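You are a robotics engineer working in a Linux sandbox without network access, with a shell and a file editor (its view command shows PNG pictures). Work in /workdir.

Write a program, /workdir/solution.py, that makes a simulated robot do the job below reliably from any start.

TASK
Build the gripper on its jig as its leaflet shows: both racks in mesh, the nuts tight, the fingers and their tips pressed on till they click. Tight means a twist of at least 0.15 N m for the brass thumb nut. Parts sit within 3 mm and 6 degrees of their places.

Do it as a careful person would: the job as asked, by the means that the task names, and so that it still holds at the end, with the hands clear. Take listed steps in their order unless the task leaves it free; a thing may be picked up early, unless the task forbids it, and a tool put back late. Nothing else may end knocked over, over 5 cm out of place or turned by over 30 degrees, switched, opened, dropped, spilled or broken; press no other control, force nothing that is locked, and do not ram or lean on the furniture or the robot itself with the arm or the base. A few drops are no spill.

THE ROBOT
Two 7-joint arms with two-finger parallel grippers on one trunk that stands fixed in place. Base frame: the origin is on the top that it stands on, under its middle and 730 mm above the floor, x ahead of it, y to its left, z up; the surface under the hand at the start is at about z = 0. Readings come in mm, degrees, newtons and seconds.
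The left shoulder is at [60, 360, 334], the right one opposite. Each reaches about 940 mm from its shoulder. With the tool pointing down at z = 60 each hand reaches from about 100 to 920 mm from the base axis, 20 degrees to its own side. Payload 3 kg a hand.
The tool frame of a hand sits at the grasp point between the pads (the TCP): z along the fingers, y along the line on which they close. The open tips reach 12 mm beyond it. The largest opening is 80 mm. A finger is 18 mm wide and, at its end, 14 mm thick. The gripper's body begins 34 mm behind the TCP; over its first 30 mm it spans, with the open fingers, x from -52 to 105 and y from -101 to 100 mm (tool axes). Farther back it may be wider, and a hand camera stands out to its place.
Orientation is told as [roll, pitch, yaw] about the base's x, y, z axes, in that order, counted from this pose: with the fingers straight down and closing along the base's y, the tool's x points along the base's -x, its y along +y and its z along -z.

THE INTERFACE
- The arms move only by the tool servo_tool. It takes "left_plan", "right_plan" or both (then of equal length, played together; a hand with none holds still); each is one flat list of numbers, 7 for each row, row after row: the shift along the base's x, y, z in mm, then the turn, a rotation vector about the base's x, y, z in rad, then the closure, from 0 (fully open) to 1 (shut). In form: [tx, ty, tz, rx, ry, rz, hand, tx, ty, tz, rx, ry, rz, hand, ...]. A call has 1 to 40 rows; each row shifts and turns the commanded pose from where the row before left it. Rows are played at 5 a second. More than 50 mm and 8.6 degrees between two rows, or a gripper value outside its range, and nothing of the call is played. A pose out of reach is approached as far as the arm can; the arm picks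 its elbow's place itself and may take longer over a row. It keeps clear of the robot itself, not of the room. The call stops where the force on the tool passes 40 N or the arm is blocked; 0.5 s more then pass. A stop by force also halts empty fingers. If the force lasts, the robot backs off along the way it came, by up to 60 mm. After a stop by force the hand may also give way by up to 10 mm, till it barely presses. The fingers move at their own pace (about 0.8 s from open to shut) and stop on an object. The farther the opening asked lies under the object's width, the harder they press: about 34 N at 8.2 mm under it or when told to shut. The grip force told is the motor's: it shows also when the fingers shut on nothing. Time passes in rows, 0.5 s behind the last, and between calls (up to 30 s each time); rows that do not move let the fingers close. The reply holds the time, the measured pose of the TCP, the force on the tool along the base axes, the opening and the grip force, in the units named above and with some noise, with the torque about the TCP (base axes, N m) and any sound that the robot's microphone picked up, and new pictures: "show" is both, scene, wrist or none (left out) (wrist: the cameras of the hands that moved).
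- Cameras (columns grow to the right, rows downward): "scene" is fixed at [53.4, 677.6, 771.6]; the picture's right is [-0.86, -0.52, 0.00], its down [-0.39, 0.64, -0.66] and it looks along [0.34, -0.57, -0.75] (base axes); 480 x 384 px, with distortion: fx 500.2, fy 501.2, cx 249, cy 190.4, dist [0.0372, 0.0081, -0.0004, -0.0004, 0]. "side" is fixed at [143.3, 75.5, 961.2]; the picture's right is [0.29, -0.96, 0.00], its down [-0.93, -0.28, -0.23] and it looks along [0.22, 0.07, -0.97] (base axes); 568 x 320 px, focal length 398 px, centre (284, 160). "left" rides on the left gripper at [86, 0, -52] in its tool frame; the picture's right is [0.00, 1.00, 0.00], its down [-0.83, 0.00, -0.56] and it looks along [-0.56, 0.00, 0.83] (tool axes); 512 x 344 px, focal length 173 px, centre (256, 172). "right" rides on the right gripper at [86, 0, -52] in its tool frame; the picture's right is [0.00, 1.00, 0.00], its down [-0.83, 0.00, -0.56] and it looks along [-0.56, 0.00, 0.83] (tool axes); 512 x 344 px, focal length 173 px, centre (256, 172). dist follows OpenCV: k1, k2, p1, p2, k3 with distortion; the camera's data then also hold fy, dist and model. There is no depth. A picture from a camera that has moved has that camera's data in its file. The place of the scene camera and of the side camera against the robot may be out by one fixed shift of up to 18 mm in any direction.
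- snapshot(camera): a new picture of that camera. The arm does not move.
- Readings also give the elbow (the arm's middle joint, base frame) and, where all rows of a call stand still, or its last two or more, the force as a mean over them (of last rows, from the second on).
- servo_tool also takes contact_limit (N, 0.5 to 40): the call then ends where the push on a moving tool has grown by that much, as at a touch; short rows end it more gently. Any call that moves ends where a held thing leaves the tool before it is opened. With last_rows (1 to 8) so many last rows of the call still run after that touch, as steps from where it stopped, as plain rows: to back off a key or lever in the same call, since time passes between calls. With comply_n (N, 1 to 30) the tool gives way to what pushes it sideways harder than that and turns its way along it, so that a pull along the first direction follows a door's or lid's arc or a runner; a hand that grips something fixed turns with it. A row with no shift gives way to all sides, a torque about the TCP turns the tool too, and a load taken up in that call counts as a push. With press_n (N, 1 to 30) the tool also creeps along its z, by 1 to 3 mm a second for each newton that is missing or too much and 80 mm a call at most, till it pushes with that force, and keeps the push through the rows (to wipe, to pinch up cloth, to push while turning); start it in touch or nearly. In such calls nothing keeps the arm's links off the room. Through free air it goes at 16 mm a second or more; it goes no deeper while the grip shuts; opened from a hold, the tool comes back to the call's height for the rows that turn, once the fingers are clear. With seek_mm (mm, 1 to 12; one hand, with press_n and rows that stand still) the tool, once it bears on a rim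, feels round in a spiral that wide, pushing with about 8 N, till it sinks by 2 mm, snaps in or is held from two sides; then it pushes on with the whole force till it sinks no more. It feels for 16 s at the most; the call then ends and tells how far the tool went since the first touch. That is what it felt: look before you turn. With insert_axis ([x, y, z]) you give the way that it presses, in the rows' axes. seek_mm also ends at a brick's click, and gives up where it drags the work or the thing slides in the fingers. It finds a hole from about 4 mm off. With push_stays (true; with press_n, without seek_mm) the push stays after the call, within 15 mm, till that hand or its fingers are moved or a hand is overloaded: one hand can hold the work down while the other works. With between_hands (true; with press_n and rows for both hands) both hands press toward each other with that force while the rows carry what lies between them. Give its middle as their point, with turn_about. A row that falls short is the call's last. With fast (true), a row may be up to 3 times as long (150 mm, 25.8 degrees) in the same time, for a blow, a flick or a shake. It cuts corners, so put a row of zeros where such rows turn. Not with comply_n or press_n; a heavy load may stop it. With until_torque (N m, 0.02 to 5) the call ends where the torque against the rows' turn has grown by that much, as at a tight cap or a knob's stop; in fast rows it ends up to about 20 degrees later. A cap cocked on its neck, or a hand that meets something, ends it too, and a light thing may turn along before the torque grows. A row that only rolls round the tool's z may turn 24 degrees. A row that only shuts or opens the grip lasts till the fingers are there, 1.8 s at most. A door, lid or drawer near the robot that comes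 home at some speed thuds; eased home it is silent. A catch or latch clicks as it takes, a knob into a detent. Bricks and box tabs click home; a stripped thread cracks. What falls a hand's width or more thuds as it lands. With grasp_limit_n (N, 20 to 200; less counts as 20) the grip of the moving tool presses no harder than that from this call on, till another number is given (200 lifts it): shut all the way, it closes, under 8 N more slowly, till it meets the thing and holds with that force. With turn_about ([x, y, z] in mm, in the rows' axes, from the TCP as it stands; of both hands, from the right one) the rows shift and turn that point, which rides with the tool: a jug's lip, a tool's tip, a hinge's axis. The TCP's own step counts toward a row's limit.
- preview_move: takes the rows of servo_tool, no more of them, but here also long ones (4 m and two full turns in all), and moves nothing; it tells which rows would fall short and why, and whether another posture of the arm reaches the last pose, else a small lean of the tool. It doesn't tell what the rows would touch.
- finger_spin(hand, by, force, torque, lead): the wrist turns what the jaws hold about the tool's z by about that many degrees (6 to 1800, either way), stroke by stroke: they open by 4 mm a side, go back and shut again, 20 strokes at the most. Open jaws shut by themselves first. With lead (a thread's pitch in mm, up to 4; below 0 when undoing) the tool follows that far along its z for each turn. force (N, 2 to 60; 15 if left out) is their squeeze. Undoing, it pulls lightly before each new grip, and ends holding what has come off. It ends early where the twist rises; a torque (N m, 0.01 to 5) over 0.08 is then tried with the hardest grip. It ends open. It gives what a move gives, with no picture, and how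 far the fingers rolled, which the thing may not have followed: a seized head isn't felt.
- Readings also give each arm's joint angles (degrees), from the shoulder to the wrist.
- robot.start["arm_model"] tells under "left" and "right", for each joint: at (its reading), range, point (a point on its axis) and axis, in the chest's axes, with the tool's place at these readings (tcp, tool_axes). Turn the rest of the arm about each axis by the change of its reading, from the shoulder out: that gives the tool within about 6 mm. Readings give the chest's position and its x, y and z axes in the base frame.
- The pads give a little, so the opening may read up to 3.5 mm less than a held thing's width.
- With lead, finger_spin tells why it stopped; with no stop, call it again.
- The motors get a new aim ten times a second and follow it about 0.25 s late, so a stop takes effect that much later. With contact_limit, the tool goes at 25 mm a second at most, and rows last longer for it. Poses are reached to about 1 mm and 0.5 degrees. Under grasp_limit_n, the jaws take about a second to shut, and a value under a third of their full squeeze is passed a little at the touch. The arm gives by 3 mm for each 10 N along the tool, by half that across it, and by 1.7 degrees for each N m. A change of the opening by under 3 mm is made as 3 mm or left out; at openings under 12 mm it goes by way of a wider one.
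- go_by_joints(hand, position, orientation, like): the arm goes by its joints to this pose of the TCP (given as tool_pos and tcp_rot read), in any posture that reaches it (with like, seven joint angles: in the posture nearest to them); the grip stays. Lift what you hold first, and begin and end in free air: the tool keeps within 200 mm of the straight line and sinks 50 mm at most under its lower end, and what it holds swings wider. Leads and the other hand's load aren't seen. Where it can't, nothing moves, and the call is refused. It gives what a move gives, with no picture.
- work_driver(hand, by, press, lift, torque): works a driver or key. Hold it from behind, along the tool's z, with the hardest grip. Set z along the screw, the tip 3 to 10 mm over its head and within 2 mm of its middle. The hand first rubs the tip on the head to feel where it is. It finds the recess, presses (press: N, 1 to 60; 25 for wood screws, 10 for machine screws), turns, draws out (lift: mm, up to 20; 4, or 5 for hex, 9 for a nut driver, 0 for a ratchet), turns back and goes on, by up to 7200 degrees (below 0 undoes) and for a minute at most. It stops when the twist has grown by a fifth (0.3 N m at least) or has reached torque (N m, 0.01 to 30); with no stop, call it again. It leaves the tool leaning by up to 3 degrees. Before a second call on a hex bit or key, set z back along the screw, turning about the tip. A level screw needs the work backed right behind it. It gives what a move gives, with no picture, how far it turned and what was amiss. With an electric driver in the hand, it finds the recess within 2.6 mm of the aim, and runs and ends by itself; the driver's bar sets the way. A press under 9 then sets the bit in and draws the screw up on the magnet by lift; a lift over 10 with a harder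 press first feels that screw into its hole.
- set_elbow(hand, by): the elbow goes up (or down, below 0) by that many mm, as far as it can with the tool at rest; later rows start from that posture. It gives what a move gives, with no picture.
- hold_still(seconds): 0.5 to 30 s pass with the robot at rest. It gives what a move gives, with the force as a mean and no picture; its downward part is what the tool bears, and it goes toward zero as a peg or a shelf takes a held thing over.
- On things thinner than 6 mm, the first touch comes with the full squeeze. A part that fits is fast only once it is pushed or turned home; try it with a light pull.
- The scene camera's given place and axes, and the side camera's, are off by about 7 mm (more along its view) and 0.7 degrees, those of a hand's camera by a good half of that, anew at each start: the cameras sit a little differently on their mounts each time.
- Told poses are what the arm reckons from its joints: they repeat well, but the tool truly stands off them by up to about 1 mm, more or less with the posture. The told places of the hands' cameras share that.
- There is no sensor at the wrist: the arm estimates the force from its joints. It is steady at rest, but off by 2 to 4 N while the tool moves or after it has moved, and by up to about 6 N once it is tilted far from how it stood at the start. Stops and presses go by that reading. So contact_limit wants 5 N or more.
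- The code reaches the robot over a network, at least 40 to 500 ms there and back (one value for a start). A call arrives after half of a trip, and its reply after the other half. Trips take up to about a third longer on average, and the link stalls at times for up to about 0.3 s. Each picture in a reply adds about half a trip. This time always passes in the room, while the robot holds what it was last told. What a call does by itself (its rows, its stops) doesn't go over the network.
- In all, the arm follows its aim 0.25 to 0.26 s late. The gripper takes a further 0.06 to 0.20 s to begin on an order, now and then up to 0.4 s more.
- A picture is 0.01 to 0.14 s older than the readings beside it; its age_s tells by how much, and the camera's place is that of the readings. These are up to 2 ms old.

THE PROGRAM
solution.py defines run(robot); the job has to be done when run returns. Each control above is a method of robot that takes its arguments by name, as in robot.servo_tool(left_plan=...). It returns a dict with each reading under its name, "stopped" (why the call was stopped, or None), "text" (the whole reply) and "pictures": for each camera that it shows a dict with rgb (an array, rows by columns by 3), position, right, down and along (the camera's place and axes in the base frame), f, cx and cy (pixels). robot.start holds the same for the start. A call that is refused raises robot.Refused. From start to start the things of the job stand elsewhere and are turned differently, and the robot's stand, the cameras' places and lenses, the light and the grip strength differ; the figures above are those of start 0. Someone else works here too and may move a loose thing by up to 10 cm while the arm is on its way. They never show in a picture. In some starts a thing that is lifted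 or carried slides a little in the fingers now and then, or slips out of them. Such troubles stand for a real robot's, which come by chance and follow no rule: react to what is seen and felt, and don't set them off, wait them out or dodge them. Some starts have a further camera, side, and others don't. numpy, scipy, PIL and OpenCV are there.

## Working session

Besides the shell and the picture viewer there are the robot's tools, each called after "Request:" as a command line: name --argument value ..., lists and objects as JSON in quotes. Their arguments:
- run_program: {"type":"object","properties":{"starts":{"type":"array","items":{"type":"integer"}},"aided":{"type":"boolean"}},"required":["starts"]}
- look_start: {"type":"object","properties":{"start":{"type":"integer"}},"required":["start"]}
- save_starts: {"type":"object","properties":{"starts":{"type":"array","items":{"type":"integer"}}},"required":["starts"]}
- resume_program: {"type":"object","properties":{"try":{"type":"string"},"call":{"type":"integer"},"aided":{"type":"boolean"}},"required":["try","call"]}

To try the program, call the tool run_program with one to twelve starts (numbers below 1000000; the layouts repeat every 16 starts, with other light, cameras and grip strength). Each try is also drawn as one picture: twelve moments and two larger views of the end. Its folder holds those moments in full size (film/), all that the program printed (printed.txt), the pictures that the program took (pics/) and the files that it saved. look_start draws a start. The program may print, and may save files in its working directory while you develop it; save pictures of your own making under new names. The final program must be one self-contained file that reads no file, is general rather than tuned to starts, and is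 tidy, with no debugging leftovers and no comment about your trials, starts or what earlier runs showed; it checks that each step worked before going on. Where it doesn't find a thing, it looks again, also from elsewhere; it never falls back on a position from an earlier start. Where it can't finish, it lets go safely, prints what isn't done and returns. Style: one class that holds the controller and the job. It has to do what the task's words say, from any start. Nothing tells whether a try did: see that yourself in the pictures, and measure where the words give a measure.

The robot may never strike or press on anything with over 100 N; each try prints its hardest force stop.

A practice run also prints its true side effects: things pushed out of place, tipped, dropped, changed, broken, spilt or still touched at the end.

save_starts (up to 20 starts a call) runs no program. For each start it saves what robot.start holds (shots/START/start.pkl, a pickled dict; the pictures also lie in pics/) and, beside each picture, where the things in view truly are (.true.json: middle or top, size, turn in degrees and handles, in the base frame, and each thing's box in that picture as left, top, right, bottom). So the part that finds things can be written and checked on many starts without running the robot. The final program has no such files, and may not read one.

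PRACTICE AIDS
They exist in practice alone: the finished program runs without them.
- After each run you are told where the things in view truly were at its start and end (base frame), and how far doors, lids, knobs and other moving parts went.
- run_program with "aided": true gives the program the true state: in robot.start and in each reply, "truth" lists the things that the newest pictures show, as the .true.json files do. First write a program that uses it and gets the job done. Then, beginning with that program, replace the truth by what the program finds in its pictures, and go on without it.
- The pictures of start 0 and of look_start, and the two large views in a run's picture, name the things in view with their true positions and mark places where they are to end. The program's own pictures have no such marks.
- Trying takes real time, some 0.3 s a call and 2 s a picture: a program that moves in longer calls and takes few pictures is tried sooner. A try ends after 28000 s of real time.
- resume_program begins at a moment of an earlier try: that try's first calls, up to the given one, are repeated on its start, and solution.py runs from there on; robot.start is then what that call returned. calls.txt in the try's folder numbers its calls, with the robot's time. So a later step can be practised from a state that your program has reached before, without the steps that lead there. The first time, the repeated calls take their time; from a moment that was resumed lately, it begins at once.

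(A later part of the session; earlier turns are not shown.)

```bash
cd /workdir/dev; sed -n 180,215p f_job.py; cat d_kinds.py
```

```text
        alike = ramp(np.sum(grips.tools[:, :3, :3] * grip[:3, :3], axis=(1, 2)), 2.85, 3)
        part.demerits[plan.hand] += (0.6 + part.demerits[plan.hand] / 2) * alike
        self.use(list(SIDES)[plan.hand])
        views = self.approach(part.pose @ plan.twin @ grip, 30, width + GAP)
        if not views:
            return False
        self.refit(part, views)
        tool = part.pose @ plan.twin @ grip
        if np.linalg.norm(difference(raised(tool, 30), self.tool()) * [1, 1, 1, 40, 40, 40]) > 16:
            raise Trouble('the %s lies otherwise than thought' % part.kind.name)
        self.move(raised(tool, 30))
        self.settle(raised(tool, 30))
        if self.lower(24, 4, 8) or self.lower(self.tool()[2, 3] - tool[2, 3]):
            self.move(raised(self.aim, 1.5))
            if self.tool()[2, 3] > tool[2, 3] + 4:
                raise Trouble('the fingers met something over the %s' % part.kind.name)
        slip = difference(np.eye(4), inverse(self.tool()) @ tool) * [1, 0, 1, 0, 1, 0]
        self.set_opening(0)
        if not (4 if plan.rough else width - 4.5) < self.opening() < width + 2.5:
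            self.set_opening(width + GAP)
            raise Trouble("the %s wasn't gripped well" % part.kind.name)
        self.held = SimpleNamespace(part=part, pose=nudged(np.eye(4), slip) @ inverse(grip), width=width,
                                    opening=self.opening(), source=part.pose @ plan.twin, down=-tool[2, :3], rough=plan.rough)
        part.pose, part.misses = None, 0
        self.move(raised(self.aim, 15), 5)
        return True

    def refit_held(self, view):
        """Fits the held part's pose in the hand anew. Raises Trouble if it has slid too far, or can't be made out."""
        held, to_tool = self.held, inverse(view.tool)
        riding = SimpleNamespace(**{**vars(view), 'camera': to_tool @ view.camera,
                                    'hiders': [(b, to_tool @ p) for b, p in view.hiders[:-1]]})
        group = [(held.part.body, held.pose)]
        ray = unit((apply(held.pose, held.part.body.middle) - riding.camera[:3, 3]) * [1, 0, 1])
        pull = stiffness([0.6, 0.3, 0.1, 0.15, 0.15, 0.4], np.array([np.cross(EY, ray), EY, ray]).T)
        downs = unit(np.array([held.down, -view.tool[2, :3]]) * [1, 0, 1])


# ---------------------------------------------------------------- how each part lies, is gripped and is fitted

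def resting(b, down):
    """The pose in which the body lies on the bench on its side that faces `down`."""
    planes = ConvexHull(b.hull).equations
    nearness = (planes[:, :3] @ unit(down)) / -(planes[:, :3] @ b.middle + planes[:, 3])
    p = pose(rotation=Rotation.align_vectors([-EZ], [planes[nearness.argmax(), :3]])[0].as_matrix())
    return raised(p, -apply(p, b.hull)[:, 2].min())


def make_grips(b, sites):
    """Tool poses in the body's axes that pinch it at the sites (point, closing axis, width, demerit) and touch no more."""
    tools, widths, costs = [], [], []
    for point, axis, width, demerit in sites:
        along = EX if axis[2] else -EZ
        base = pose(point, np.array([np.cross(axis, along), axis, along]).T)
        points = hand_points(round(width + 2))
        room = np.where(points[:, 2] < -30, 2.0, 0.3)
        for angle, (x, z), flip in product(np.arange(0, 360, 7.5), ((0, 0), (0, 4.5), (0, 9), (5.5, 9), (-5.5, 9)), (0, 180)):
            tool = base @ turn(EY, angle) @ turn(EZ, flip) @ shift(-x, 0, -z)
            local = apply(tool, points)
            near = np.all((local > b.hull.min(0) - 2) & (local < b.hull.max(0) + 2), axis=1)
            if np.all(depth_outside(b, local[near]) > room[near]):
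                tools.append(tool), widths.append(width), costs.append(demerit + (abs(x) * 2 + z) / 30)
    return SimpleNamespace(tools=np.array(tools), widths=np.array(widths), costs=np.array(costs))


def rough_grips(kind, p):
    """Grips from above across the middle of a part that lies at p, at any angle."""
    hull, tools, widths = apply(p, kind.body.hull), [], []
    tips = np.r_[apply(p, kind.centre)[:2], max(hull[:, 2].min() + 3, hull[:, 2].max() - 25)]
    for yaw, lean in product(range(0, 360, 10), (0, -15, 15, 30)):
        tool = raised(pose(tips) @ turn(EZ, yaw) @ turn(EY, lean) @ DOWN @ shift(0, 0, -12), abs(lean) / 6)
        across = apply(inverse(tool), hull)[:, 1]
        tools.append(inverse(p) @ tool @ shift(0, (across.min() + across.max()) / 2, 0)), widths.append(np.ptp(across))
    return SimpleNamespace(tools=np.array(tools), widths=np.array(widths), costs=np.array(widths) / 20)


def make_plan(hand, twin, grips, index, twins=(), spots=(), rough=False):
    """Which hand takes a part by which grip, and then fits it as one of the twins or sets it down at one of the spots."""
    return SimpleNamespace(hand=hand, twin=twin, grip=grips.tools[index], width=grips.widths[index],
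                           twins=twins, spots=spots, rough=rough)


def make_kind(name, b, colour, folds, downs, sites, entry, play=(0.5, 0.5, 0.1, 0.1, 0.1, 0.5), lean=23, press=0,
              coloured=None, shell=None):
    """A kind of part. It looks the same after 1/folds of a turn. It is fitted over `entry` mm by a tool that leans
    by `lean` degrees at most, is pressed home with `press` newtons, and then has that play (mm, degrees)."""
    grips = make_grips(b, sites)
    grips.final = lean_of(grips.tools) < lean
    cloud = np.random.default_rng(0).uniform(b.hull.min(0), b.hull.max(0), (9000, 3))
    return SimpleNamespace(name=name, body=b, colour=colour, folds=folds, entry=entry, press=press, coloured=coloured,
                           centre=cloud[depth_outside(b, cloud) < 0].mean(0),
                           play=np.r_[play[:5], play[5] if folds <= 2 else 0.01],
                           twins=np.array([turn(EZ, 360 * i / folds) for i in range(folds)]),
                           rests=np.array([resting(shell or b, down) for down in downs]), grips=grips)


def make_steps():
    """The leaflet's steps: the part's name, its kind, the part that it sits on, and its place on that part."""
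    motor = make_kind('motor', MOTOR, 'brass', 24, [-EZ, EX], [((0, 0, 34), EY, 24.9, 0), ((0, 0, 18), EY, 24, 0.5)], 6,
                      coloured=body([rod(0, 0, 12.45, 24.8, 39.3)]))
    housing = make_kind('housing', HOUSING, 'red', 2, [-EZ, EX, EY],
                        [((0, 0, z), EX, 46.6, z // 28) for z in (17.5, 25, 28)] + [((0, 0, 17.5), EZ, 35, 0.5)], 64.5)
    guide = make_kind('guide', GUIDE, 'dark', 2, [-EZ, EZ, EY],
                      [((x, 0, 8), EY, 47, abs(x) / 60) for x in (-45, -22, 22, 45)] + [((0, 33, 8), EX, 15.5, 2)], 29.5)
    pinion = make_kind('pinion', PINION, 'brass', 10, [-EZ, EX, EZ],
                       [((0, 0, z), apply(turn(EZ, a), EY), *rest) for a in (0, 18) for z, *rest in ((19, 14.1, 0), (21.5, 14.1, 0.7), (8.5, 22.5, 2))], 17.5)
    pinion.grips.final &= pinion.grips.widths < 20
    rack = make_kind('rack', RACK, 'cream', 1, [-EZ, -EY, EY],
                     [((-20.35, -1.4, 24), EX, 12.1, 0), ((-20.35, -1.4, 24), EY, 8.15, 1)]
                     + [((-20.35, y, 27), EX, 12.1, 1.2) for y in (-3.9, 1.1)] + [((3, y, 4.75), EZ, 9.5, 2) for y in (0, -3)],
                     23.6, (2, 0.3, 0.1, 1, 0.1, 0.2))
    cover = make_kind('cover', COVER, 'grey', 2, [-EZ, EZ],
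                      [((x, 0, 5), EY, 46.9, abs(x) / 60) for x in (-45, -22, 22, 45)] + [((0, 35, 5), EX, 18, 2)], 21.7)
    nut = make_kind('nut', NUT, 'brass', 24, [-EZ, EX, EZ], [((0, 0, 12), EY, 19.7, 0), ((0, 0, 8), EY, 19.7, 0.2)],
                    9.5, lean=1)
    nut.grips.final &= np.abs(nut.grips.tools[:, 0, 3]) < 1
    finger = make_kind('finger', FINGER, 'dark', 1, [EX, -EZ, -EX, -EY, EY],
                       [((-4.55, -15, z), EY, 18.1, 0) for z in (31, 38, 45)] + [((-4.55, -15, 50), EX, 8, 1), ((0, -8.7, 8), EX, 18, 0.6)]
                       + [((-4, -8.7, 8), EY, 32.2, 0.6), ((-2, -15, 38), EY, 18.1, 0.8), ((-3, -15, 30.6), EZ, 61.3, 2)],
                       13, (2, 0.7, 0.2, 2, 0.7, 0.7), lean=8, press=28)
    tip = make_kind('tip', TIP, 'orange', 2, [EX, EY, EZ, -EZ],
                    [((0, 0, 13), EY, 24.5, 0), ((0, 0, 13), EX, 14, 0.5), ((0, 0, 11), EZ, 22, 0.8)],
                    17, (2, 1.5, 0.3, 2, 0.7, 0.7), lean=8, press=28,
                    shell=body([box(-7.5, 7.5, -12.5, 12.5, 0, 22)]))
    tip.grips.final |= (lean_of(tip.grips.tools) < 61) & (tip.grips.tools[:, 2, 0] > 0) & (tip.grips.widths > 24)
    on_post, on_blade = shift(-20.35, -1.375, 18.7) @ turn(EZ, 180), shift(-4.55, -15, 44.3)
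    return [('motor', motor, 'jig', shift(0, 0, 20)), ('housing', housing, 'jig', shift(0, 0, 26)),
            ('guide', guide, 'jig', shift(0, 0, 61)), ('pinion', pinion, 'motor', shift(0, 0, 45)),
            ('first rack', rack, 'guide', shift(-15.7, -13.6, 4)),
            ('second rack', rack, 'guide', turn(EZ, 180) @ shift(-15.7, -13.6, 4)),
            ('cover', cover, 'jig', shift(0, 0, 75)),
            ('first nut', nut, 'jig', shift(0, 33, 81)), ('second nut', nut, 'jig', shift(0, -33, 81)),
            ('first finger', finger, 'first rack', on_post), ('second finger', finger, 'second rack', on_post),
            ('first tip', tip, 'first finger', on_blade), ('second tip', tip, 'second finger', on_blade)]


def eased(kind, places, grips):
    """Tool poses [place, grip] that set a part down. Where the hand would touch the bench, they hold the part a
    little tilted, if it then tips the rest of the way by itself."""
    exact, hull = places[:, None] @ grips, kind.body.hull - kind.centre
    tools, back = exact.copy(), -exact[..., :3, 1] * np.sign(exact[..., 2, :1])
    for angle in (7.5, 15, 22.5, 30):
        i, j = np.nonzero((lowest(tools, hand_points(30)) < SKIM + 0.5) & (exact[..., 2, 2] < 0.2))
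        tilted, more, most = np.tile(np.eye(4), (3, len(i), 1, 1))
        for p, extra in ((tilted, 0), (more, 7), (most, 8)):
            p[:, :3, :3] = Rotation.from_rotvec(back[i, j] * np.radians(angle + extra)).as_matrix() @ places[i, :3, :3]
        steady = lowest(most, hull) < lowest(more, hull)
        tilted[:, :3, 3] = np.c_[(places[i] @ np.r_[kind.centre, 1])[:, :2], -lowest(tilted, hull)]
        tools[i[steady], j[steady]] = (tilted @ shift(*-kind.centre) @ grips[j])[steady]
    return tools


def usable_grips(kind):
    """The ways in which a kind of part can lie; for each, the grips that can take it there, and that can set it down so."""
    rests = np.array([rest @ twin for rest in kind.rests for twin in (kind.twins[:1] if rest[2, 2] ** 2 > 0.99 else kind.twins)])
    return rests, *((lowest(tools, hand_points(30)) > SKIM) & (tools[..., 2, 2] < -0.15) & (np.abs(tools[..., 2, 1]) < 0.13)
                    for tools in (rests[:, None] @ kind.grips.tools, eased(kind, rests, kind.grips.tools)))


def likely_poses(volume, kind, rests, most):
    """The best few (score, pose) for a part of the kind in each of the rests."""
    for rest in rests:
        span = 360 / kind.folds if rest[2, 2] ** 2 > 0.99 else 360
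        for score, place in search(volume, make_template(kind.body, rest, kind.coloured), kind.colour, span, most):
            yield score, place @ rest


def fit_seated(part, goal, views, hiders, heights=(0,)):
    """Fits a part that sits near the goal, within its play, at the best of the heights over it."""
    play = part.kind.play
    starts = [goal @ shift(x, 0, z) for x in ((0, -2.5, 2.5, -5, 5) if play[0] > 1 else (0,)) for z in heights]
    fits = [fit_pose(part.body.alone, p, views, stiffness(play, goal[:3, :3]), (3, 2, 1.5, 1.5), hiders, 0.15) for p in starts]
    return max(fits, key=lambda fit: fit[1] - 0.01 * np.linalg.norm(fit[0][:3, 3] - goal[:3, 3]))


def fit_jaw(group, home, last, views, hiders):
    """Fits a rack with what sits on it. It may have slid from its home, and leans inward under their weight."""
    def merit(p, agreed):
        return agreed - 0.006 * np.linalg.norm(p[:3, 3] - last[:3, 3])
    starts = [home @ shift(x, 0, 0) @ turn(EX, a) for x in np.arange(-10.5, 26, 1.5) for a in (0, -2, -4)[:2 * len(group) - 1]]
    starts.sort(key=lambda p: -merit(p, agreement([edge_equations(group, p, view, 1.5, hiders) for view in views])))
    pull = stiffness([2, 0.4, 0.2, 1.5, 0.3, 0.3], home[:3, :3])
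    return max((fit_pose(group, p, views, pull, (2.5, 2, 1.5), hiders, 0.15) for p in starts[:4]), key=lambda fit: merit(*fit))


def fit_lying(kind, start, views, windows, hiders=(), sway=0.3):
    """Fits a part that lies on the bench. Its tilt is kept, unless it fits clearly better when propped on something."""
    spin = 0.01 if kind.folds > 2 and start[2, 2] ** 2 > 0.99 else 7
    p, agreed = fit_pose(kind.body.alone, start, views, stiffness([4, 4, 0.7, 0.05, 0.05, spin]), windows, hiders, sway)
    if 0.3 < agreed < 0.75:
        propped, better = fit_pose(kind.body.alone, p, views, stiffness([4, 4, 3, 6, 6, spin]), (4, *windows), hiders, sway)
        if better > max(agreed + 0.13, 0.65) and lowest(propped, kind.body.hull) > -3.5:
            return propped, better
    return p, agreed


def tumbled_poses(kind, views, middle, reach, things):
    """Poses at any tilt and height, within reach of the middle, in which a part fills what the views show in its colour."""
    b, rng = kind.body, np.random.default_rng(0)
    corner, shape = np.r_[middle[:2] - reach, 0], (reach, reach, int(middle[2] + reach) // 2)
    spots = corner + 2 * (np.moveaxis(np.indices(shape), 0, -1).reshape(reach ** 2, -1, 3) + 0.5)
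    shown = sum(sample(classify(view)[..., COLOURS.index(kind.colour)], np.clip(project(view, spots), -9, 999)) for view in views)
    shown, spots = (shown.ravel() / len(views)) ** 2, spots.reshape(-1, 3)
    some = np.flatnonzero(shown > 0.2)
    for other, p in things:
        near = some[np.linalg.norm(spots[some] - apply(p, other.middle), axis=1) < other.radius]
        for few in np.array_split(near, len(near) // 20000 + 1):
            shown[few[depth_outside(other, apply(inverse(p), spots[few])) < -0.5]] = -0.3
    cloud = rng.uniform(b.hull.min(0) - 7, b.hull.max(0) + 7, (9000, 3))
    depth = depth_outside(b, cloud)
    points = np.r_[cloud[depth_outside(kind.coloured or b, cloud) < 0][:90], cloud[(depth > 2) & (depth < 7)][:90]] - kind.centre

    def merit(turns, places):
        cells = np.int32((points @ turns.as_matrix().transpose(0, 2, 1) + places[:, None] - corner) / 2)
        values = shown[np.ravel_multi_index(cells.T, shape, mode='clip')] - (cells.T[2] < 0)
        return values[:-90].mean(0) - 0.7 * np.maximum(values[-90:], 0).mean(0)

    odds = np.maximum(shown[some], 0) ** 3
    if not odds.sum():
        return []
    places = spots[rng.choice(some, 12000, p=odds / odds.sum())]
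    upright = Rotation.from_rotvec(rng.uniform(0, 7, (6000, 1)) * EZ) * Rotation.from_matrix(rng.choice(kind.rests, 6000)[:, :3, :3])
    turns = Rotation.concatenate([upright, Rotation.random(6000, random_state=0)])
    best = np.argsort(-merit(turns, places))[:60]
    for spread in np.geomspace(5, 0.7, 12):
        steps = spread * rng.normal(size=(60, 40, 6)) * (np.arange(40) > 0)[:, None]
        best, steps = np.repeat(best, 40), steps.reshape(-1, 6)
        turns, places = Rotation.from_rotvec(steps[:, 3:] / (b.radius + 6)) * turns[best], places[best] + 0.6 * steps[:, :3]
        merits = merit(turns, places)
        best = merits.reshape(60, 40).argmax(1) + 40 * np.arange(60)
    return [pose(places[i], turns[i].as_matrix()) @ shift(*-kind.centre) for i in best[np.argsort(-merits[best])]]


def fit_tumbled(kind, views, middle, reach, things):
    """Fits a part that lies anyhow on or against the things. Returns its pose and its agreement."""
    starts, fits = tumbled_poses(kind, views, middle, reach, things)[:24], [(np.eye(4), 0)]
    for start in starts:
        p, agreed = fit_pose(kind.body.alone, start, views, stiffness([4, 4, 4, 8, 8, 8]), (5, 4, 3, 2, 1.5, 1.5), things)
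        points = apply(p, kind.body.points)
        if points[:, 2].min() > -4 and all(np.mean(depth_outside(b, apply(inverse(q), points)) < -1.5) < 0.1 for b, q in things):
            fits.append((p, agreed))
    return max(fits, key=lambda fit: fit[1] + 0.03 * fit[0][2, 2])


def least_agreement(part):
    """How well a loose part has to fit the pictures. The more often it was lost, the less is asked."""
    return max(0.45 - 0.06 * part.doubts, 0.3)


def cheapest(costs, most):
    """The indices of the lowest few finite costs."""
    order = np.argsort(costs, axis=None, kind='stable')[:most]
    return [np.unravel_index(i, costs.shape) for i in order if costs.flat[i] < np.inf]
```

```bash
cd /workdir/dev; cat c_search.py; cat x_debug.py; cat ../rep.sh; cat sv2.py u5.py u6.py s6.py mkres.py y2.py x_resume.py
```

```text
# ---------------------------------------------------------------- finding things on the green mat

LAYERS = np.arange(3.0, 64, 6)
COLOURS = ('any', 'red', 'orange', 'brass', 'dark', 'grey', 'cream')


def ramp(x, low, high):
    return np.clip((x - low) / (high - low), 0, 1)


def widened(heights, by):
    size = 2 * round(by / CELL) + 1
    return cv2.dilate(heights, cv2.getStructuringElement(cv2.MORPH_ELLIPSE, (size, size)))


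def classify(view):
    """For each pixel: whether it shows the room at all, and how well it fits each of COLOURS ('any': not the mat)."""
    rgb = view.rgb.astype(np.float32) + 4
    green = (rgb[..., 1] > 1.12 * rgb[..., 0]) & (rgb[..., 1] > 1.02 * rgb[..., 2])
    red, light, blue = np.moveaxis(np.log(rgb / np.median(rgb[green] if green.any() else rgb[0], axis=0)), -1, 0)
    warm, cool = red - light, blue - light
    solid = np.maximum(ramp(np.hypot(warm - np.clip(0.2 * light, 0, 0.1), cool), 0.1, 0.2), ramp(light, -1.2, -1.6))
    plain = solid * ramp(warm, 0.7, 0.5) * ramp(cool, -0.2, -0.05)
    rows, columns = np.mgrid[2:rgb.shape[0]:4, 2:rgb.shape[1]:4]
    far = apply(view.camera, np.c_[(np.c_[columns.ravel(), rows.ravel()] - view.centre) / view.f, np.ones(rows.size)] * 500)
    seen = cv2.erode(unhidden(view, far, view.hiders).reshape(rows.shape).astype(np.float32), np.ones((3, 3)))
    return np.dstack([solid, ramp(warm, 0.5, 0.8) * ramp(cool, -0.25, -0.05), ramp(warm, 0.6, 0.85) * ramp(cool, -0.05, -0.25),
                      ramp(warm, 0.95, 0.7) * ramp(cool, -0.1, -0.3), plain * ramp(light, 0.2, -0.3),
                      plain * ramp(light, -0.7, -0.1), plain * ramp(light, -0.8, -0.3) * ramp(cool - 0.4 * warm, 0.05, -0.03),
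                      cv2.resize(seen, rgb.shape[1::-1], interpolation=cv2.INTER_NEAREST)]).astype(np.float32)


def make_volume(views, low, high):
    """What the views tell about the space over a piece of the bench: which of it is filled, and in what colour."""
    corner = MAP_CORNER + CELL * ((np.array(low, float) - MAP_CORNER) // CELL)
    shape = ((high - corner) // CELL).astype(int)
    spots = corner + CELL * (np.moveaxis(np.indices(shape), 0, -1) + 0.5)
    sums = np.zeros((len(LAYERS), *shape, len(COLOURS) + 1), np.float32)
    for view in views:
        classes = classify(view)
        classes[..., :-1] *= classes[..., -1:]
        for layer, z in zip(sums, LAYERS):
            pixels = project(view, np.dstack([spots, np.full(shape, z)]))
            layer += sample(classes, np.clip(pixels, -9, 999)) * in_picture(view, pixels, 1)[..., None]
    count = sums[..., -1]
    filled = 1 - np.clip((count - sums[..., 0]) / np.maximum(0.3 * count, 0.9), 0, 1)
    shares = np.moveaxis(sums[..., :-1] / np.maximum(count, 0.5)[..., None], -1, 0)
    return SimpleNamespace(corner=corner, spots=spots, filled=filled, count=count, colour=dict(zip(COLOURS, filled * shares)))


def make_template(b, rest, coloured=None, spacing=2.5):
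    """Points of the layers that the resting body's coloured piece fills, and points that would be seen to be empty."""
    hull = apply(rest, b.hull)
    across = [np.arange(a - 7, z + 7, spacing) for a, z in zip(hull.min(0)[:2], hull.max(0)[:2])]
    points = np.stack(np.meshgrid(*across, LAYERS[LAYERS < hull[:, 2].max() + 12]), axis=-1).reshape(-1, 3)
    local = apply(inverse(rest), points)
    depth = depth_outside(b, local)
    eyes = apply(inverse(rest), [(0, 0, 300), (170, 0, 280), (-170, 0, 280), (0, 170, 280), (0, -170, 280)])
    missed = sum(np.isinf(first_hit(b, eye, local - eye)) for eye in eyes)
    chosen = [points[mask] for mask in (depth_outside(coloured or b, local) < -0.6, (depth > 1.5) & (depth < 7) & (missed >= 2))]
    return [some[np.random.default_rng(0).permutation(len(some))[:260]] for some in chosen]


def match(volume, template, colour, turns, spots):
    """How well the template fits at each of the spots when turned by each of the turns."""
    inside = volume.colour[colour]
    outside = (volume.filled + inside) / 2
    scores = np.zeros((len(turns), len(spots)), np.float32)
    for values, points, sign in ((inside, template[0], 1), (outside, template[1], -1)):
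        for score, p in zip(scores, turns):
            cells = ((spots[:, None] + apply(p, points)[:, :2] - volume.corner) * (1 / CELL)).astype(np.int32)
            cells = np.clip(cells, 0, np.array(values.shape[1:]) - 1)
            score += sign * values[np.searchsorted(LAYERS, points[:, 2] - 1), cells[..., 0], cells[..., 1]].mean(1)
    return scores


def search(volume, template, colour, span, most):
    """The best few places for a template, well apart, as (score, pose)."""
    middle = template[0].mean(0) * [1, 1, 0]
    template = [points - middle for points in template]
    radius = np.linalg.norm(template[0][:, :2], axis=1).mean()
    layers = np.searchsorted(LAYERS, template[0][:, 2] - 1)
    likely = np.tensordot(np.bincount(layers, minlength=len(LAYERS)) / len(layers), volume.colour[colour], 1)
    stride = int(np.clip(radius / 7, 1, 4))
    likely = cv2.GaussianBlur(likely, (0, 0), 0.4 * radius / CELL)[::stride, ::stride]
    spots = volume.spots[::stride, ::stride][likely > 0.2]
    spots = spots[np.argsort(-likely[likely > 0.2])[:6000]]
    turns = [turn(EZ, a) for a in np.arange(0, span, 12)]
    scores = match(volume, template, colour, turns, spots)
    found = []
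    while len(found) < most and scores.size and scores.max() > 0.05:
        i, j = np.unravel_index(scores.argmax(), scores.shape)
        near = spots[j] + np.mgrid[-2:3, -2:3].reshape(2, -1).T * 0.6 * stride
        finer = [turn(EZ, a) @ turns[i] for a in ((0, -3, 3, -6, 6) if len(turns) > 1 else (0,))]
        fine = match(volume, template, colour, finer, near)
        k, n = np.unravel_index(fine.argmax(), fine.shape)
        found.append((fine.max(), shift(*near[n], 0) @ finer[k] @ shift(*-middle)))
        scores[:, np.linalg.norm(spots - spots[j], axis=1) < 1.5 * radius + 5] = 0
    return found


def find_leaflet(volume, views):
    """The pose of the leaflet's stand, from the edge on which its sloping face meets the mat."""
    points = np.stack(np.meshgrid(np.arange(-19, 20, 2.0), np.arange(-232, 233, 8.0), LAYERS[0]), axis=-1).reshape(-1, 3)
    under = (points[:, 0] > 0) & (np.abs(points[:, 1]) < 210)
    fits = [fit_pose(LEAFLET.alone, place @ turn(EZ, a), views, stiffness([8, 20, 1, 0.3, 0.3, 3]), (6, 4, 3, 2), sway=1)
            for _, place in search(volume, [points[under], points[~under]], 'any', 1, 1) for a in (0, -2.5, 2.5)]
    return max(fits, key=lambda fit: fit[1])[0] if fits else None


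def strange_heights(volume, known):
    """Heights of the small things on the mat that aren't on the map of known ones. Tape counts for nothing."""
    tape = cv2.morphologyEx(np.uint8(volume.colour['brass'][0] > 0.4), cv2.MORPH_OPEN, np.ones((25, 1)))
    strange = (volume.filled[0] > 0.5) & (widened(tape, 6) == 0) & (widened(known, 8) == 0)
    _, labels, boxes, _ = cv2.connectedComponentsWithStats(cv2.morphologyEx(np.uint8(strange), cv2.MORPH_OPEN, np.ones((5, 5))))
    small = (boxes[:, 2:4].max(1) * CELL < 150)[labels] & (labels > 0)
    return small * np.minimum(6 * np.cumprod(volume.filled > 0.5, axis=0).sum(0), 30)


def hollowness(view, p, hiders):
    """How much of a dark patch within a rim shows where a tip at p has its socket; None if that is out of sight."""
    x, y = np.mgrid[-11:11.1:0.5, -16:16.1:0.5]
    points, face = apply(p, np.dstack([x, y, 0 * x])), (np.abs(x) < 6) & (np.abs(y) < 11)
    pixels = project(view, points)
    if unit(p[:3, 3] - view.camera[:3, 3]) @ p[:3, 2] < 0.45 or not in_picture(view, pixels).all():
        return None
    if not unhidden(view, points[face][::7], [*view.hiders, *hiders]).all():
        return None
    orange = sample(view.rgb.astype(np.float32), pixels, cv2.INTER_CUBIC) @ [1, -1, 0]
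    orange = cv2.GaussianBlur(np.maximum(orange, 0), (0, 0), 0.7) + 4
    rim = np.min([np.rot90(np.maximum.accumulate(np.rot90(orange, k)), -k) for k in range(4)], axis=0)
    return np.mean(1 - orange[face] / rim[face])


def tooth_turn(views, p):
    """By how many degrees the pinion's teeth are turned against the pose p."""
    angles, radii = np.meshgrid(np.radians(np.arange(0, 360, 2)), (9, 10, 11))
    points = apply(p, np.dstack([radii * np.cos(angles), radii * np.sin(angles), np.full(radii.shape, 5)]))
    waves = 0
    for view in views:
        classes = sample(classify(view), project(view, points))
        waves += np.sum((classes[..., 0] - classes[..., 0].mean()) * classes[..., -1] * np.exp(10j * (angles - np.pi / 10)))
    return np.degrees(np.angle(waves)) / 10


# ================= DEBUG (development only)
import pickle, time, traceback
np.set_printoptions(precision=1, suppress=True, linewidth=200)
LOG = open('log.txt', 'w')
CENTRE = {'motor': ('gear motor', (0, 0, 31.5)), 'housing': ('motor housing', (0, 0, 17.5)), 'guide': ('rack guide', (0, 0, 7)), 'pinion': ('brass pinion', (0, 0, 12)), 'cover': ('slotted cover', (0, 0, 3)), 'rack': ('toothed rack', (0, 0, 16)), 'nut': ('brass thumb nut', (0, 0, 8)), 'finger': ('gripper finger', (0, -8.8, 31)), 'tip': ('rubber fingertip', (0, 0, 11))}
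def log(*a): print(*a, file=LOG, flush=True)
def d6(d): return np.r_[d[:3], np.degrees(d[3:])]
import re
def terse(text):
    lines = [l for l in text.split('\n') if l and not l.startswith(('left_', 'right_', 'chest', 'clock', 'Pictures', 'pictures', 'left joints', 'right joints', 'stops so far', '  left', '  right', 'truth'))]
    t = re.sub(r"(left|right) joints allow a turn[^\]]*\]|stops so far: \d+, the hardest at \d+ N|; the commanded[^\n]*", '', ' '.join(lines))
    return t.replace('the force on the tool changed by as much as was asked', 'touch').replace(' (left hand)', '').replace(' (right hand)', '').strip()
class Spy:
    def __init__(s, robot): s.r, s.start, s.Refused, s.n, s.truth, s.B = robot, robot.start, robot.Refused, 0, None, None
    def __getattr__(s, name):
        def call(**k):
            s.n += 1
            r = getattr(s.r, name)(**k)
            if r.get('truth'): s.truth = r['truth']
            opts = {a: b for a, b in k.items() if 'plan' not in a and a not in ('insert_axis', 'hand', 'contact_limit')}
            extra = terse(r['text'])
            if name == 'preview_move':
                if 'fall short' in r['text']: log(f'   #{s.n} preview', r['text'][:110].replace('\n', ' '))
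            elif name != 'snapshot' and (opts or extra) and not (extra.endswith('touch') and not opts):
                h = s.B.hand
                log(f'   #{s.n}', *opts.values(), 'z', r[h + '_tool_pos'][2], 'F', r[h + '_ft_force'], 'w', r[h + '_gripper_width'], '|', extra[:300])
            return r
        return call
G = GripperBuilder
def wrap(name, after):
    f = getattr(G, name)
    def g(self, *a, **k):
        before = {'held': self.held.pose.copy() if self.held else None, 'jig': self.built['jig'].pose.copy() if self.built else None, 'p': [getattr(x, 'pose', None) for x in a if isinstance(x, SimpleNamespace)]}
        r = f(self, *a, **k); after(self, r, before, *a, **k); return r
    setattr(G, name, g)
def vs_truth(B, kind, p):
    T = [t for t in B.robot.truth or [] if t['name'] == CENTRE[kind.name][0]]
    if not T or p is None: return ''
    c = apply(p, CENTRE[kind.name][1]); t = min(T, key=lambda t: np.linalg.norm(c - t['centre']))
    return f"est-true {c - t['centre']} yaw {np.degrees(np.arctan2(p[1, 0], p[0, 0])):.1f}/{t['yaw']} tilt {np.degrees(np.arccos(p[2, 2].clip(-1, 1))):.1f}/{t['tilt']}"
NV = [0]
def dump(B, v, *_):
    v.n = NV[0]; NV[0] += 1
    pickle.dump({'rgb': v.rgb, 'told': v.told, 'camera': v.camera, 'tool': v.tool, 'f': v.f, 'centre': v.centre, 'opening': B.opening(), 'truth': B.robot.truth, 'hand': B.hand,
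                 'things': [(getattr(getattr(t, 'kind', None), 'name', 'jig'), t.pose, t in B.built.values() if False else any(t is u for u in B.built.values())) for t in [*B.built.values(), *B.loose] if t.pose is not None],
                 'held': (B.held.part.kind.name, B.held.pose) if B.held else None}, open(f'view_{v.n:03d}.pkl', 'wb'))
wrap('look', dump)
_fit_pose = fit_pose
LAST = [0, 0]
def fit_pose(*a, **k):
    r = _fit_pose(*a, **k); LAST[:] = round(float(r[1]), 2), LAST[0]; return r
_fit_seated = fit_seated
def fit_seated(*a):
    r = _fit_seated(*a); LAST[0] = round(float(r[1]), 2); return r
wrap('calibrate', lambda B, r, b: log('calibrate', B.hand, d6(difference(np.eye(4), B.mounts[B.hand])), 'jig', d6(difference(turn(EZ, 90), B.built['jig'].pose))))
wrap('survey', lambda B, r, b: log('survey missing', [p.kind.name for p in B.loose if p.pose is None], f'#{B.robot.n}'))
wrap('refit', lambda B, r, b, part, views: log('  refit', part.kind.name, f'v{views[-1].n}', d6(difference(b['p'][0], part.pose)), LAST[0], vs_truth(B, part.kind, part.pose)))
wrap('study', lambda B, r, b, part: b['p'][0] is not part.pose and log('  study', part.kind.name, f'v{NV[0] - 1}', vs_truth(B, part.kind, part.pose)))
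wrap('take', lambda B, r, b, part, plan: r and log('  take', r, plan.hand, 'ROUGH' * plan.rough, 'lean', lean_of(B.tool()).round(), 'w', B.opening(), 'spot', [p[:2, 3].round() for p in plan.spots[:1]], f'#{B.robot.n}'))
wrap('refit_held', lambda B, r, b, view: log('  held', f'v{view.n}', d6(difference(b['held'], B.held.pose)), LAST[1], LAST[0], vs_truth(B, B.held.part.kind, view.tool @ B.held.pose)))
wrap('refit_assembly', lambda B, r, b, views, seat=None, newest=None: seat and log('  assembly', d6(difference(B.jig_as_seen[B.hand], B.built['jig'].pose)), *(['seat', d6(difference(B.built['jig'].pose @ inverse(b['jig']) @ b['p'][0], seat.pose))] if seat is not B.built['jig'] else []), LAST[0]))
wrap('sink', lambda B, r, b, place, *a: log('    sink', a, r, 'at', d6(difference(np.eye(4), inverse(place) @ B.tool() @ B.held.pose))))
wrap('push', lambda B, r, b, place, *a, **k: log('    push', a, 'at', d6(difference(np.eye(4), inverse(place) @ B.tool() @ B.held.pose))))
wrap('sits', lambda B, r, b, part, seat, offset: log('  confirm', r, f'v{NV[0] - 1}', part.pose is not None and d6(difference(seat.pose @ offset, part.pose)), LAST[0], vs_truth(B, part.kind, part.pose)))
wrap('work_on', lambda B, r, b, name, *a: r and log('DONE', name, f"#{B.robot.n} t={B.reading['clock']} cpu={time.process_time():.0f}"))
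wrap('find_again', lambda B, r, b: log('find_again missing', [p.kind.name for p in B.loose if p.pose is None], f'v{NV[0] - 1} #{B.robot.n}'))
wrap('tell_rest', lambda B, r, b, part: log('  rest', part.kind.name, *(['none'] if part.pose is None else [part.pose[:3, 3].round(), part.pose[2, :3].round(2), vs_truth(B, part.kind, part.pose)]), f'v{NV[0] - 1}'))
wrap('find_on_assembly', lambda B, r, b: log('  rest on assembly, missing', [p.kind.name for p in B.missing()], f'v{NV[0] - 1}'))
_tumbled = fit_tumbled
def fit_tumbled(kind, *a):
    r = _tumbled(kind, *a); log('  rest tumbled', kind.name, r[0][:3, 3].round(), r[0][2, :3].round(2), round(float(r[1]), 2)); return r
wrap('approach', lambda B, r, b, *a: r and lean_of(B.tool()) < 25 and abs(B.reading[B.hand + '_joint angles'][4]) > 90 and log('  FLIPPED', B.reading[B.hand + '_joint angles']))
wrap('lose', lambda B, r, b, part, point: log('  lose', part.kind.name, point.round(), 'from jig', (point - B.built['jig'].pose[:3, 3])[:2].round()))
wrap('set_down', lambda B, r, b, *a: log('  set_down', B.tool()[:3, 3].round(), f'#{B.robot.n}'))
wrap('tighten', lambda B, r, b, *a: log('  tighten', r, f'#{B.robot.n}'))
wrap('centre_jaws', lambda B, r, b: log('centre', r, f'v{NV[0] - 1} #{B.robot.n}', [(d6(difference(np.eye(4), inverse(B.places()[n]) @ B.built[n].pose)), vs_truth(B, B.built[n].kind, B.built[n].pose)) for n in ('first rack', 'second rack')]))
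_print = print
def print(*a, **k):
    _print(*a, **k)
    if not k: log('PRINT', *a, f'v{NV[0] - 1}', 'agreed', LAST[0])
_shade = hollowness
def hollowness(*a):
    r = _shade(*a); log('    shade', r); return r
def run(robot):
    spy = Spy(robot); spy.B = B = G(spy)
    try: B.build()
    except Exception: log(traceback.format_exc()); print(traceback.format_exc()[-500:])
#!/bin/sh
# rep.sh RUNPREFIX : troubles of each run
for d in /workdir/runs/$1*; do echo "== $(basename $d) done $(grep -c ^DONE $d/log.txt) $(grep ^DONE $d/log.txt | tail -1 | grep -o 't=.*')"; grep -E "^(PRINT|DROP |Traceback|  lose|  rest|  FLIP|.*Error)|passed its limit|heard: pop|ROUGH|out of reach" $d/log.txt | sed 's/PRINT Trying again://; s/agreed//; s/  */ /g' | cut -c1-${W:-130} | uniq | head -${N:-16}; done
# sv2.py RUN n[:half] ...   crops of dumped views round the TCP with the program's overlay
from lab import *
KB={'jig':JIG,'motor':MOTOR,'housing':HOUSING,'guide':GUIDE,'pinion':PINION,'rack':RACK,'cover':COVER,'nut':NUT,'finger':FINGER,'tip':TIP}
def load(run,n):
    p=pickle.load(open(glob.glob(f'/workdir/runs/{run}*/view_{n:03d}.pkl')[0],'rb'))
    v=SimpleNamespace(told=p['told'],camera=p['camera'],tool=p['tool'],f=p['f'],rgb=p['rgb'],centre=p['centre'],image=cv2.GaussianBlur(np.sqrt(p['rgb'].astype(np.float32)+4),(0,0),.5),
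      hiders=[(JAW,p['tool']@turn(EZ,a)@shift(0,p['opening']/2,0)) for a in (0,180)]+[(PALM,p['tool'])],truth=p['truth'],n=n,held=p['held'],things=p['things'],opening=p['opening'])
    return v
if __name__=='__main__':
  ims=[]; plain=os.environ.get('PLAIN')
  for a in sys.argv[2:]:
    n,*h=a.split(':'); v=load(sys.argv[1],int(n)); half=float(h[0]) if h else 60; dz=float(h[1]) if len(h)>1 else 25
    items=[] if plain else ([(KB[v.held[0]],v.tool@v.held[1])] if v.held else [])+[(KB[k],p) for k,p,b in v.things if k in os.environ.get("K","").split(",")]
    if half==0: im=cv2.resize(np.ascontiguousarray(v.rgb[...,::-1]),(500,336)); im=cv2.copyMakeBorder(im,82,82,0,0,0)
    else: im=overlay(v,items,apply(v.tool,(0,0,dz)),half,500)
    cv2.putText(im,str(n),(5,20),0,.7,(255,255,255),2); ims.append(im)
  cv2.imwrite('../v/a.png',grid(ims,3))
from sv2 import *
import sys
np.set_printoptions(precision=1,suppress=True,linewidth=200)
for n in sys.argv[2:]:
    v=load(sys.argv[1],int(n)); print(n,'tool',v.tool[:3,3],'z',v.tool[:3,2].round(2).tolist(),'x',v.tool[:3,0].round(2).tolist())
    if os.environ.get('T'):
        for t in v.truth: print('   T',t['name'],t['centre'],t.get('yaw'),t.get('tilt'))
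        for k,p,b in v.things: print('   E',k,p[:3,3],p[:3,2].round(1),b)
from sv2 import *
import sys
ims=[]
for a in sys.argv[1:]:
    run,n,kind,half=a.split(':'); v=load(run,int(n))
    T=[t for t in v.truth if kind in t['name']]
    t=min(T,key=lambda t:np.linalg.norm(np.array(t['centre'])-v.tool[:3,3]))
    im=overlay(v,[],np.array(t['centre']),float(half),500); cv2.putText(im,f"{run[-2:]} v{n} tilt {t['tilt']}",(5,20),0,.7,(255,255,255),2); ims.append(im)
cv2.imwrite('../v/a.png',grid(ims,3))
# s6.py RUNS: jaw refits offline against the truth
import subprocess; subprocess.run('cat a_geom.py b_parts.py c_vision.py c_search.py d_arm.py d_kinds.py e_motion.py f_job.py > /tmp/cur.py',shell=True)
import sys,glob,pickle,os,time; sys.path.insert(0,'/tmp')
from cur import *
from sv2 import load,KB
np.set_printoptions(precision=1,suppress=True,linewidth=200)
B=GripperBuilder(SimpleNamespace(start=pickle.load(open('/workdir/shots/0/start.pkl','rb'))))
KINDS={k.name:k for _,k,_,_ in B.steps}
CENTRE = {'rack': ('toothed rack', (0, 0, 16)), 'finger': ('gripper finger', (0, -8.8, 31)), 'tip': ('rubber fingertip', (0, 0, 11)),'cover': ('slotted cover', (0, 0, 3))}
def err(v,k,p):
    c=apply(p,CENTRE[k][1]); T=[t for t in v.truth if t['name']==CENTRE[k][0]]
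    if not T: return np.full(3,np.nan)
    t=min(T,key=lambda t:np.linalg.norm(c-t['centre'])); e=c-t['centre']
    return e if np.linalg.norm(e)<30 else np.full(3,np.nan)
def state(v):
    names=iter(s[0] for s in B.steps); B.built={}; B.loose=[]
    for k,p,b in v.things:
        t=SimpleNamespace(body=KB[k],pose=p,kind=KINDS.get(k))
        if k=='jig': B.built['jig']=t; B.jig_as_seen={'left':p}
        elif b: B.built[next(names)]=t
        else: B.loose.append(t)
if __name__=='__main__':
  R=[]
  for d in sorted(sum((glob.glob(f'/workdir/runs/{r}*') for r in sys.argv[1:]),[])):
    run=os.path.basename(d); N=len(glob.glob(d+'/view_*.pkl')); V=[]
    for n in range(N):
        try: V.append(load(run,n))
        except Exception: V.append(None)
    n=0; count=0
    while n<N-3:
        vs=V[n:n+3]
        if all(v and v.held and v.held[0] in('tip','finger') for v in vs) and count<6:
            count+=1
            for v in vs: v.hiders.append((KB[v.held[0]],v.tool@v.held[1]))
            state(vs[0]); k=vs[0].held[0]; seatname=('second' if 'first '+k in B.built else 'first')+(' rack' if k=='finger' else ' finger')
            t0=time.time(); B.refit_assembly(vs[:2],B.built[seatname]); B.refit_assembly([vs[0],vs[2]],B.built[seatname]); t0=time.time()-t0
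            sk=seatname.split()[1]; new=err(vs[2],sk,B.built[seatname].pose); held=err(vs[2],k,vs[2].tool@vs[2].held[1])
            nxt=V[n+3]; old=np.full(3,np.nan)
            state(vs[2]); old=err(vs[2],sk,B.built[seatname].pose)
            print(run,n+2,seatname,'old',old-held,'new',new-held,f'{t0:.1f}s'); R.append(np.r_[old-held,new-held]); n+=3
        else: n+=1
  R=np.array(R); print(np.sqrt(np.nanmean(R**2,0)).round(2).tolist(), np.nanmedian(abs(R),0).round(2).tolist())
# mkres.py RUN VIEW experiment.py : solution.py that restores the builder as it was at that view (its next step done if +) and runs experiment(B)
import subprocess,zlib,base64
from t6 import *
from sv2 import load
run,n,exp=sys.argv[1],int(sys.argv[2].rstrip('+')),sys.argv[3]
d=glob.glob(f'/workdir/runs/{run}*')[0]; cache=d+'/ground2.pkl'
P=[pickle.load(open(f'{d}/view_{i:03d}.pkl','rb')) for i in range(n+1)]
mounts={p['hand']:inverse(p['told'])@p['camera'] for p in P}
st=pickle.load(open(f"/workdir/shots/{int(d.split('start')[1])%16}/start.pkl",'rb'))
if not os.path.exists(cache):
    B=GripperBuilder(SimpleNamespace(start=st,Refused=Trouble)); vs=[load(run,i) for i in range(8)]
    for v in vs: v.camera=v.told@mounts['left']
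    B.find_jig(vs); V=B.bench_volume(vs); B.find_parts(V,vs); B.map_bench(V,vs); pickle.dump((B.ground,B.mat,[(b is LEAFLET,p) for b,p in B.fixtures]),open(cache,'wb'))
ground,mat,fixtures=pickle.load(open(cache,'rb'))
mounts={h:m for h,m in mounts.items() if not np.allclose(m,np.eye(4))}
start={k:st[k] for k in st if k not in('pictures','truth')}; start['pictures']={'left':{k:v for k,v in st['pictures']['left'].items() if k!='rgb'}}
state=dict(start=start,ground=ground,mat=mat,fixtures=fixtures,mounts=mounts,things=P[n]['things'],held=P[n]['held'],hand=P[n]['hand'],opening=P[n]['opening'],done=sys.argv[2].endswith('+'))
blob=base64.b64encode(zlib.compress(pickle.dumps(state))).decode()
subprocess.run(['./build.sh','e_motion.py','f_job.py','x_debug.py'])
open('../solution.py','a').write(f"\nBLOB='{blob}'\n"+open('x_resume.py').read()+open(exp).read())
def experiment(B):
    B.survey = lambda: None
    B.make_room = lambda: True
    B.build()
import zlib, base64
def run(robot):
    S = pickle.loads(zlib.decompress(base64.b64decode(BLOB)))
    B = G(SimpleNamespace(start=S['start'])); spy = Spy(robot); spy.B = B; B.robot = spy
    B.reading = robot.hold_still(seconds=0.5); B.hand = S['hand']; B.aim = B.tool(); B.closure = 1 - B.opening() / 80
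    B.ground, B.mat, B.mounts = S['ground'], S['mat'], S['mounts']
    B.fixtures = [(LEAFLET if tall else BLOCK, p) for tall, p in S['fixtures']]
    names = iter(step[0] for step in B.steps)
    for k, p, built in S['things']:
        if k == 'jig': B.built['jig'] = SimpleNamespace(body=JIG, pose=p); B.jig_as_seen = {h: p for h in SIDES}; continue
        part = next(x for x in B.loose if x.kind.name == k and x.pose is None); part.pose = p
        if built: B.built[next(names)] = B.loose.pop([x is part for x in B.loose].index(True))
    if S['done']:
        part = max(B.loose, key=lambda x: x.pose[2, 3] if x.pose is not None else -1); B.built[next(names)] = B.loose.pop([x is part for x in B.loose].index(True))
    if S['held']:
        part = next(x for x in B.loose if x.kind.name == S['held'][0] and x.pose is None); B.closure = 1.0
        B.held = SimpleNamespace(part=part, pose=S['held'][1], width=S['opening'] + 0.7, opening=S['opening'], source=np.eye(4), down=EZ, rough=False)
    try: experiment(B)
    except Exception: log(traceback.format_exc()); print(traceback.format_exc()[-500:])
```

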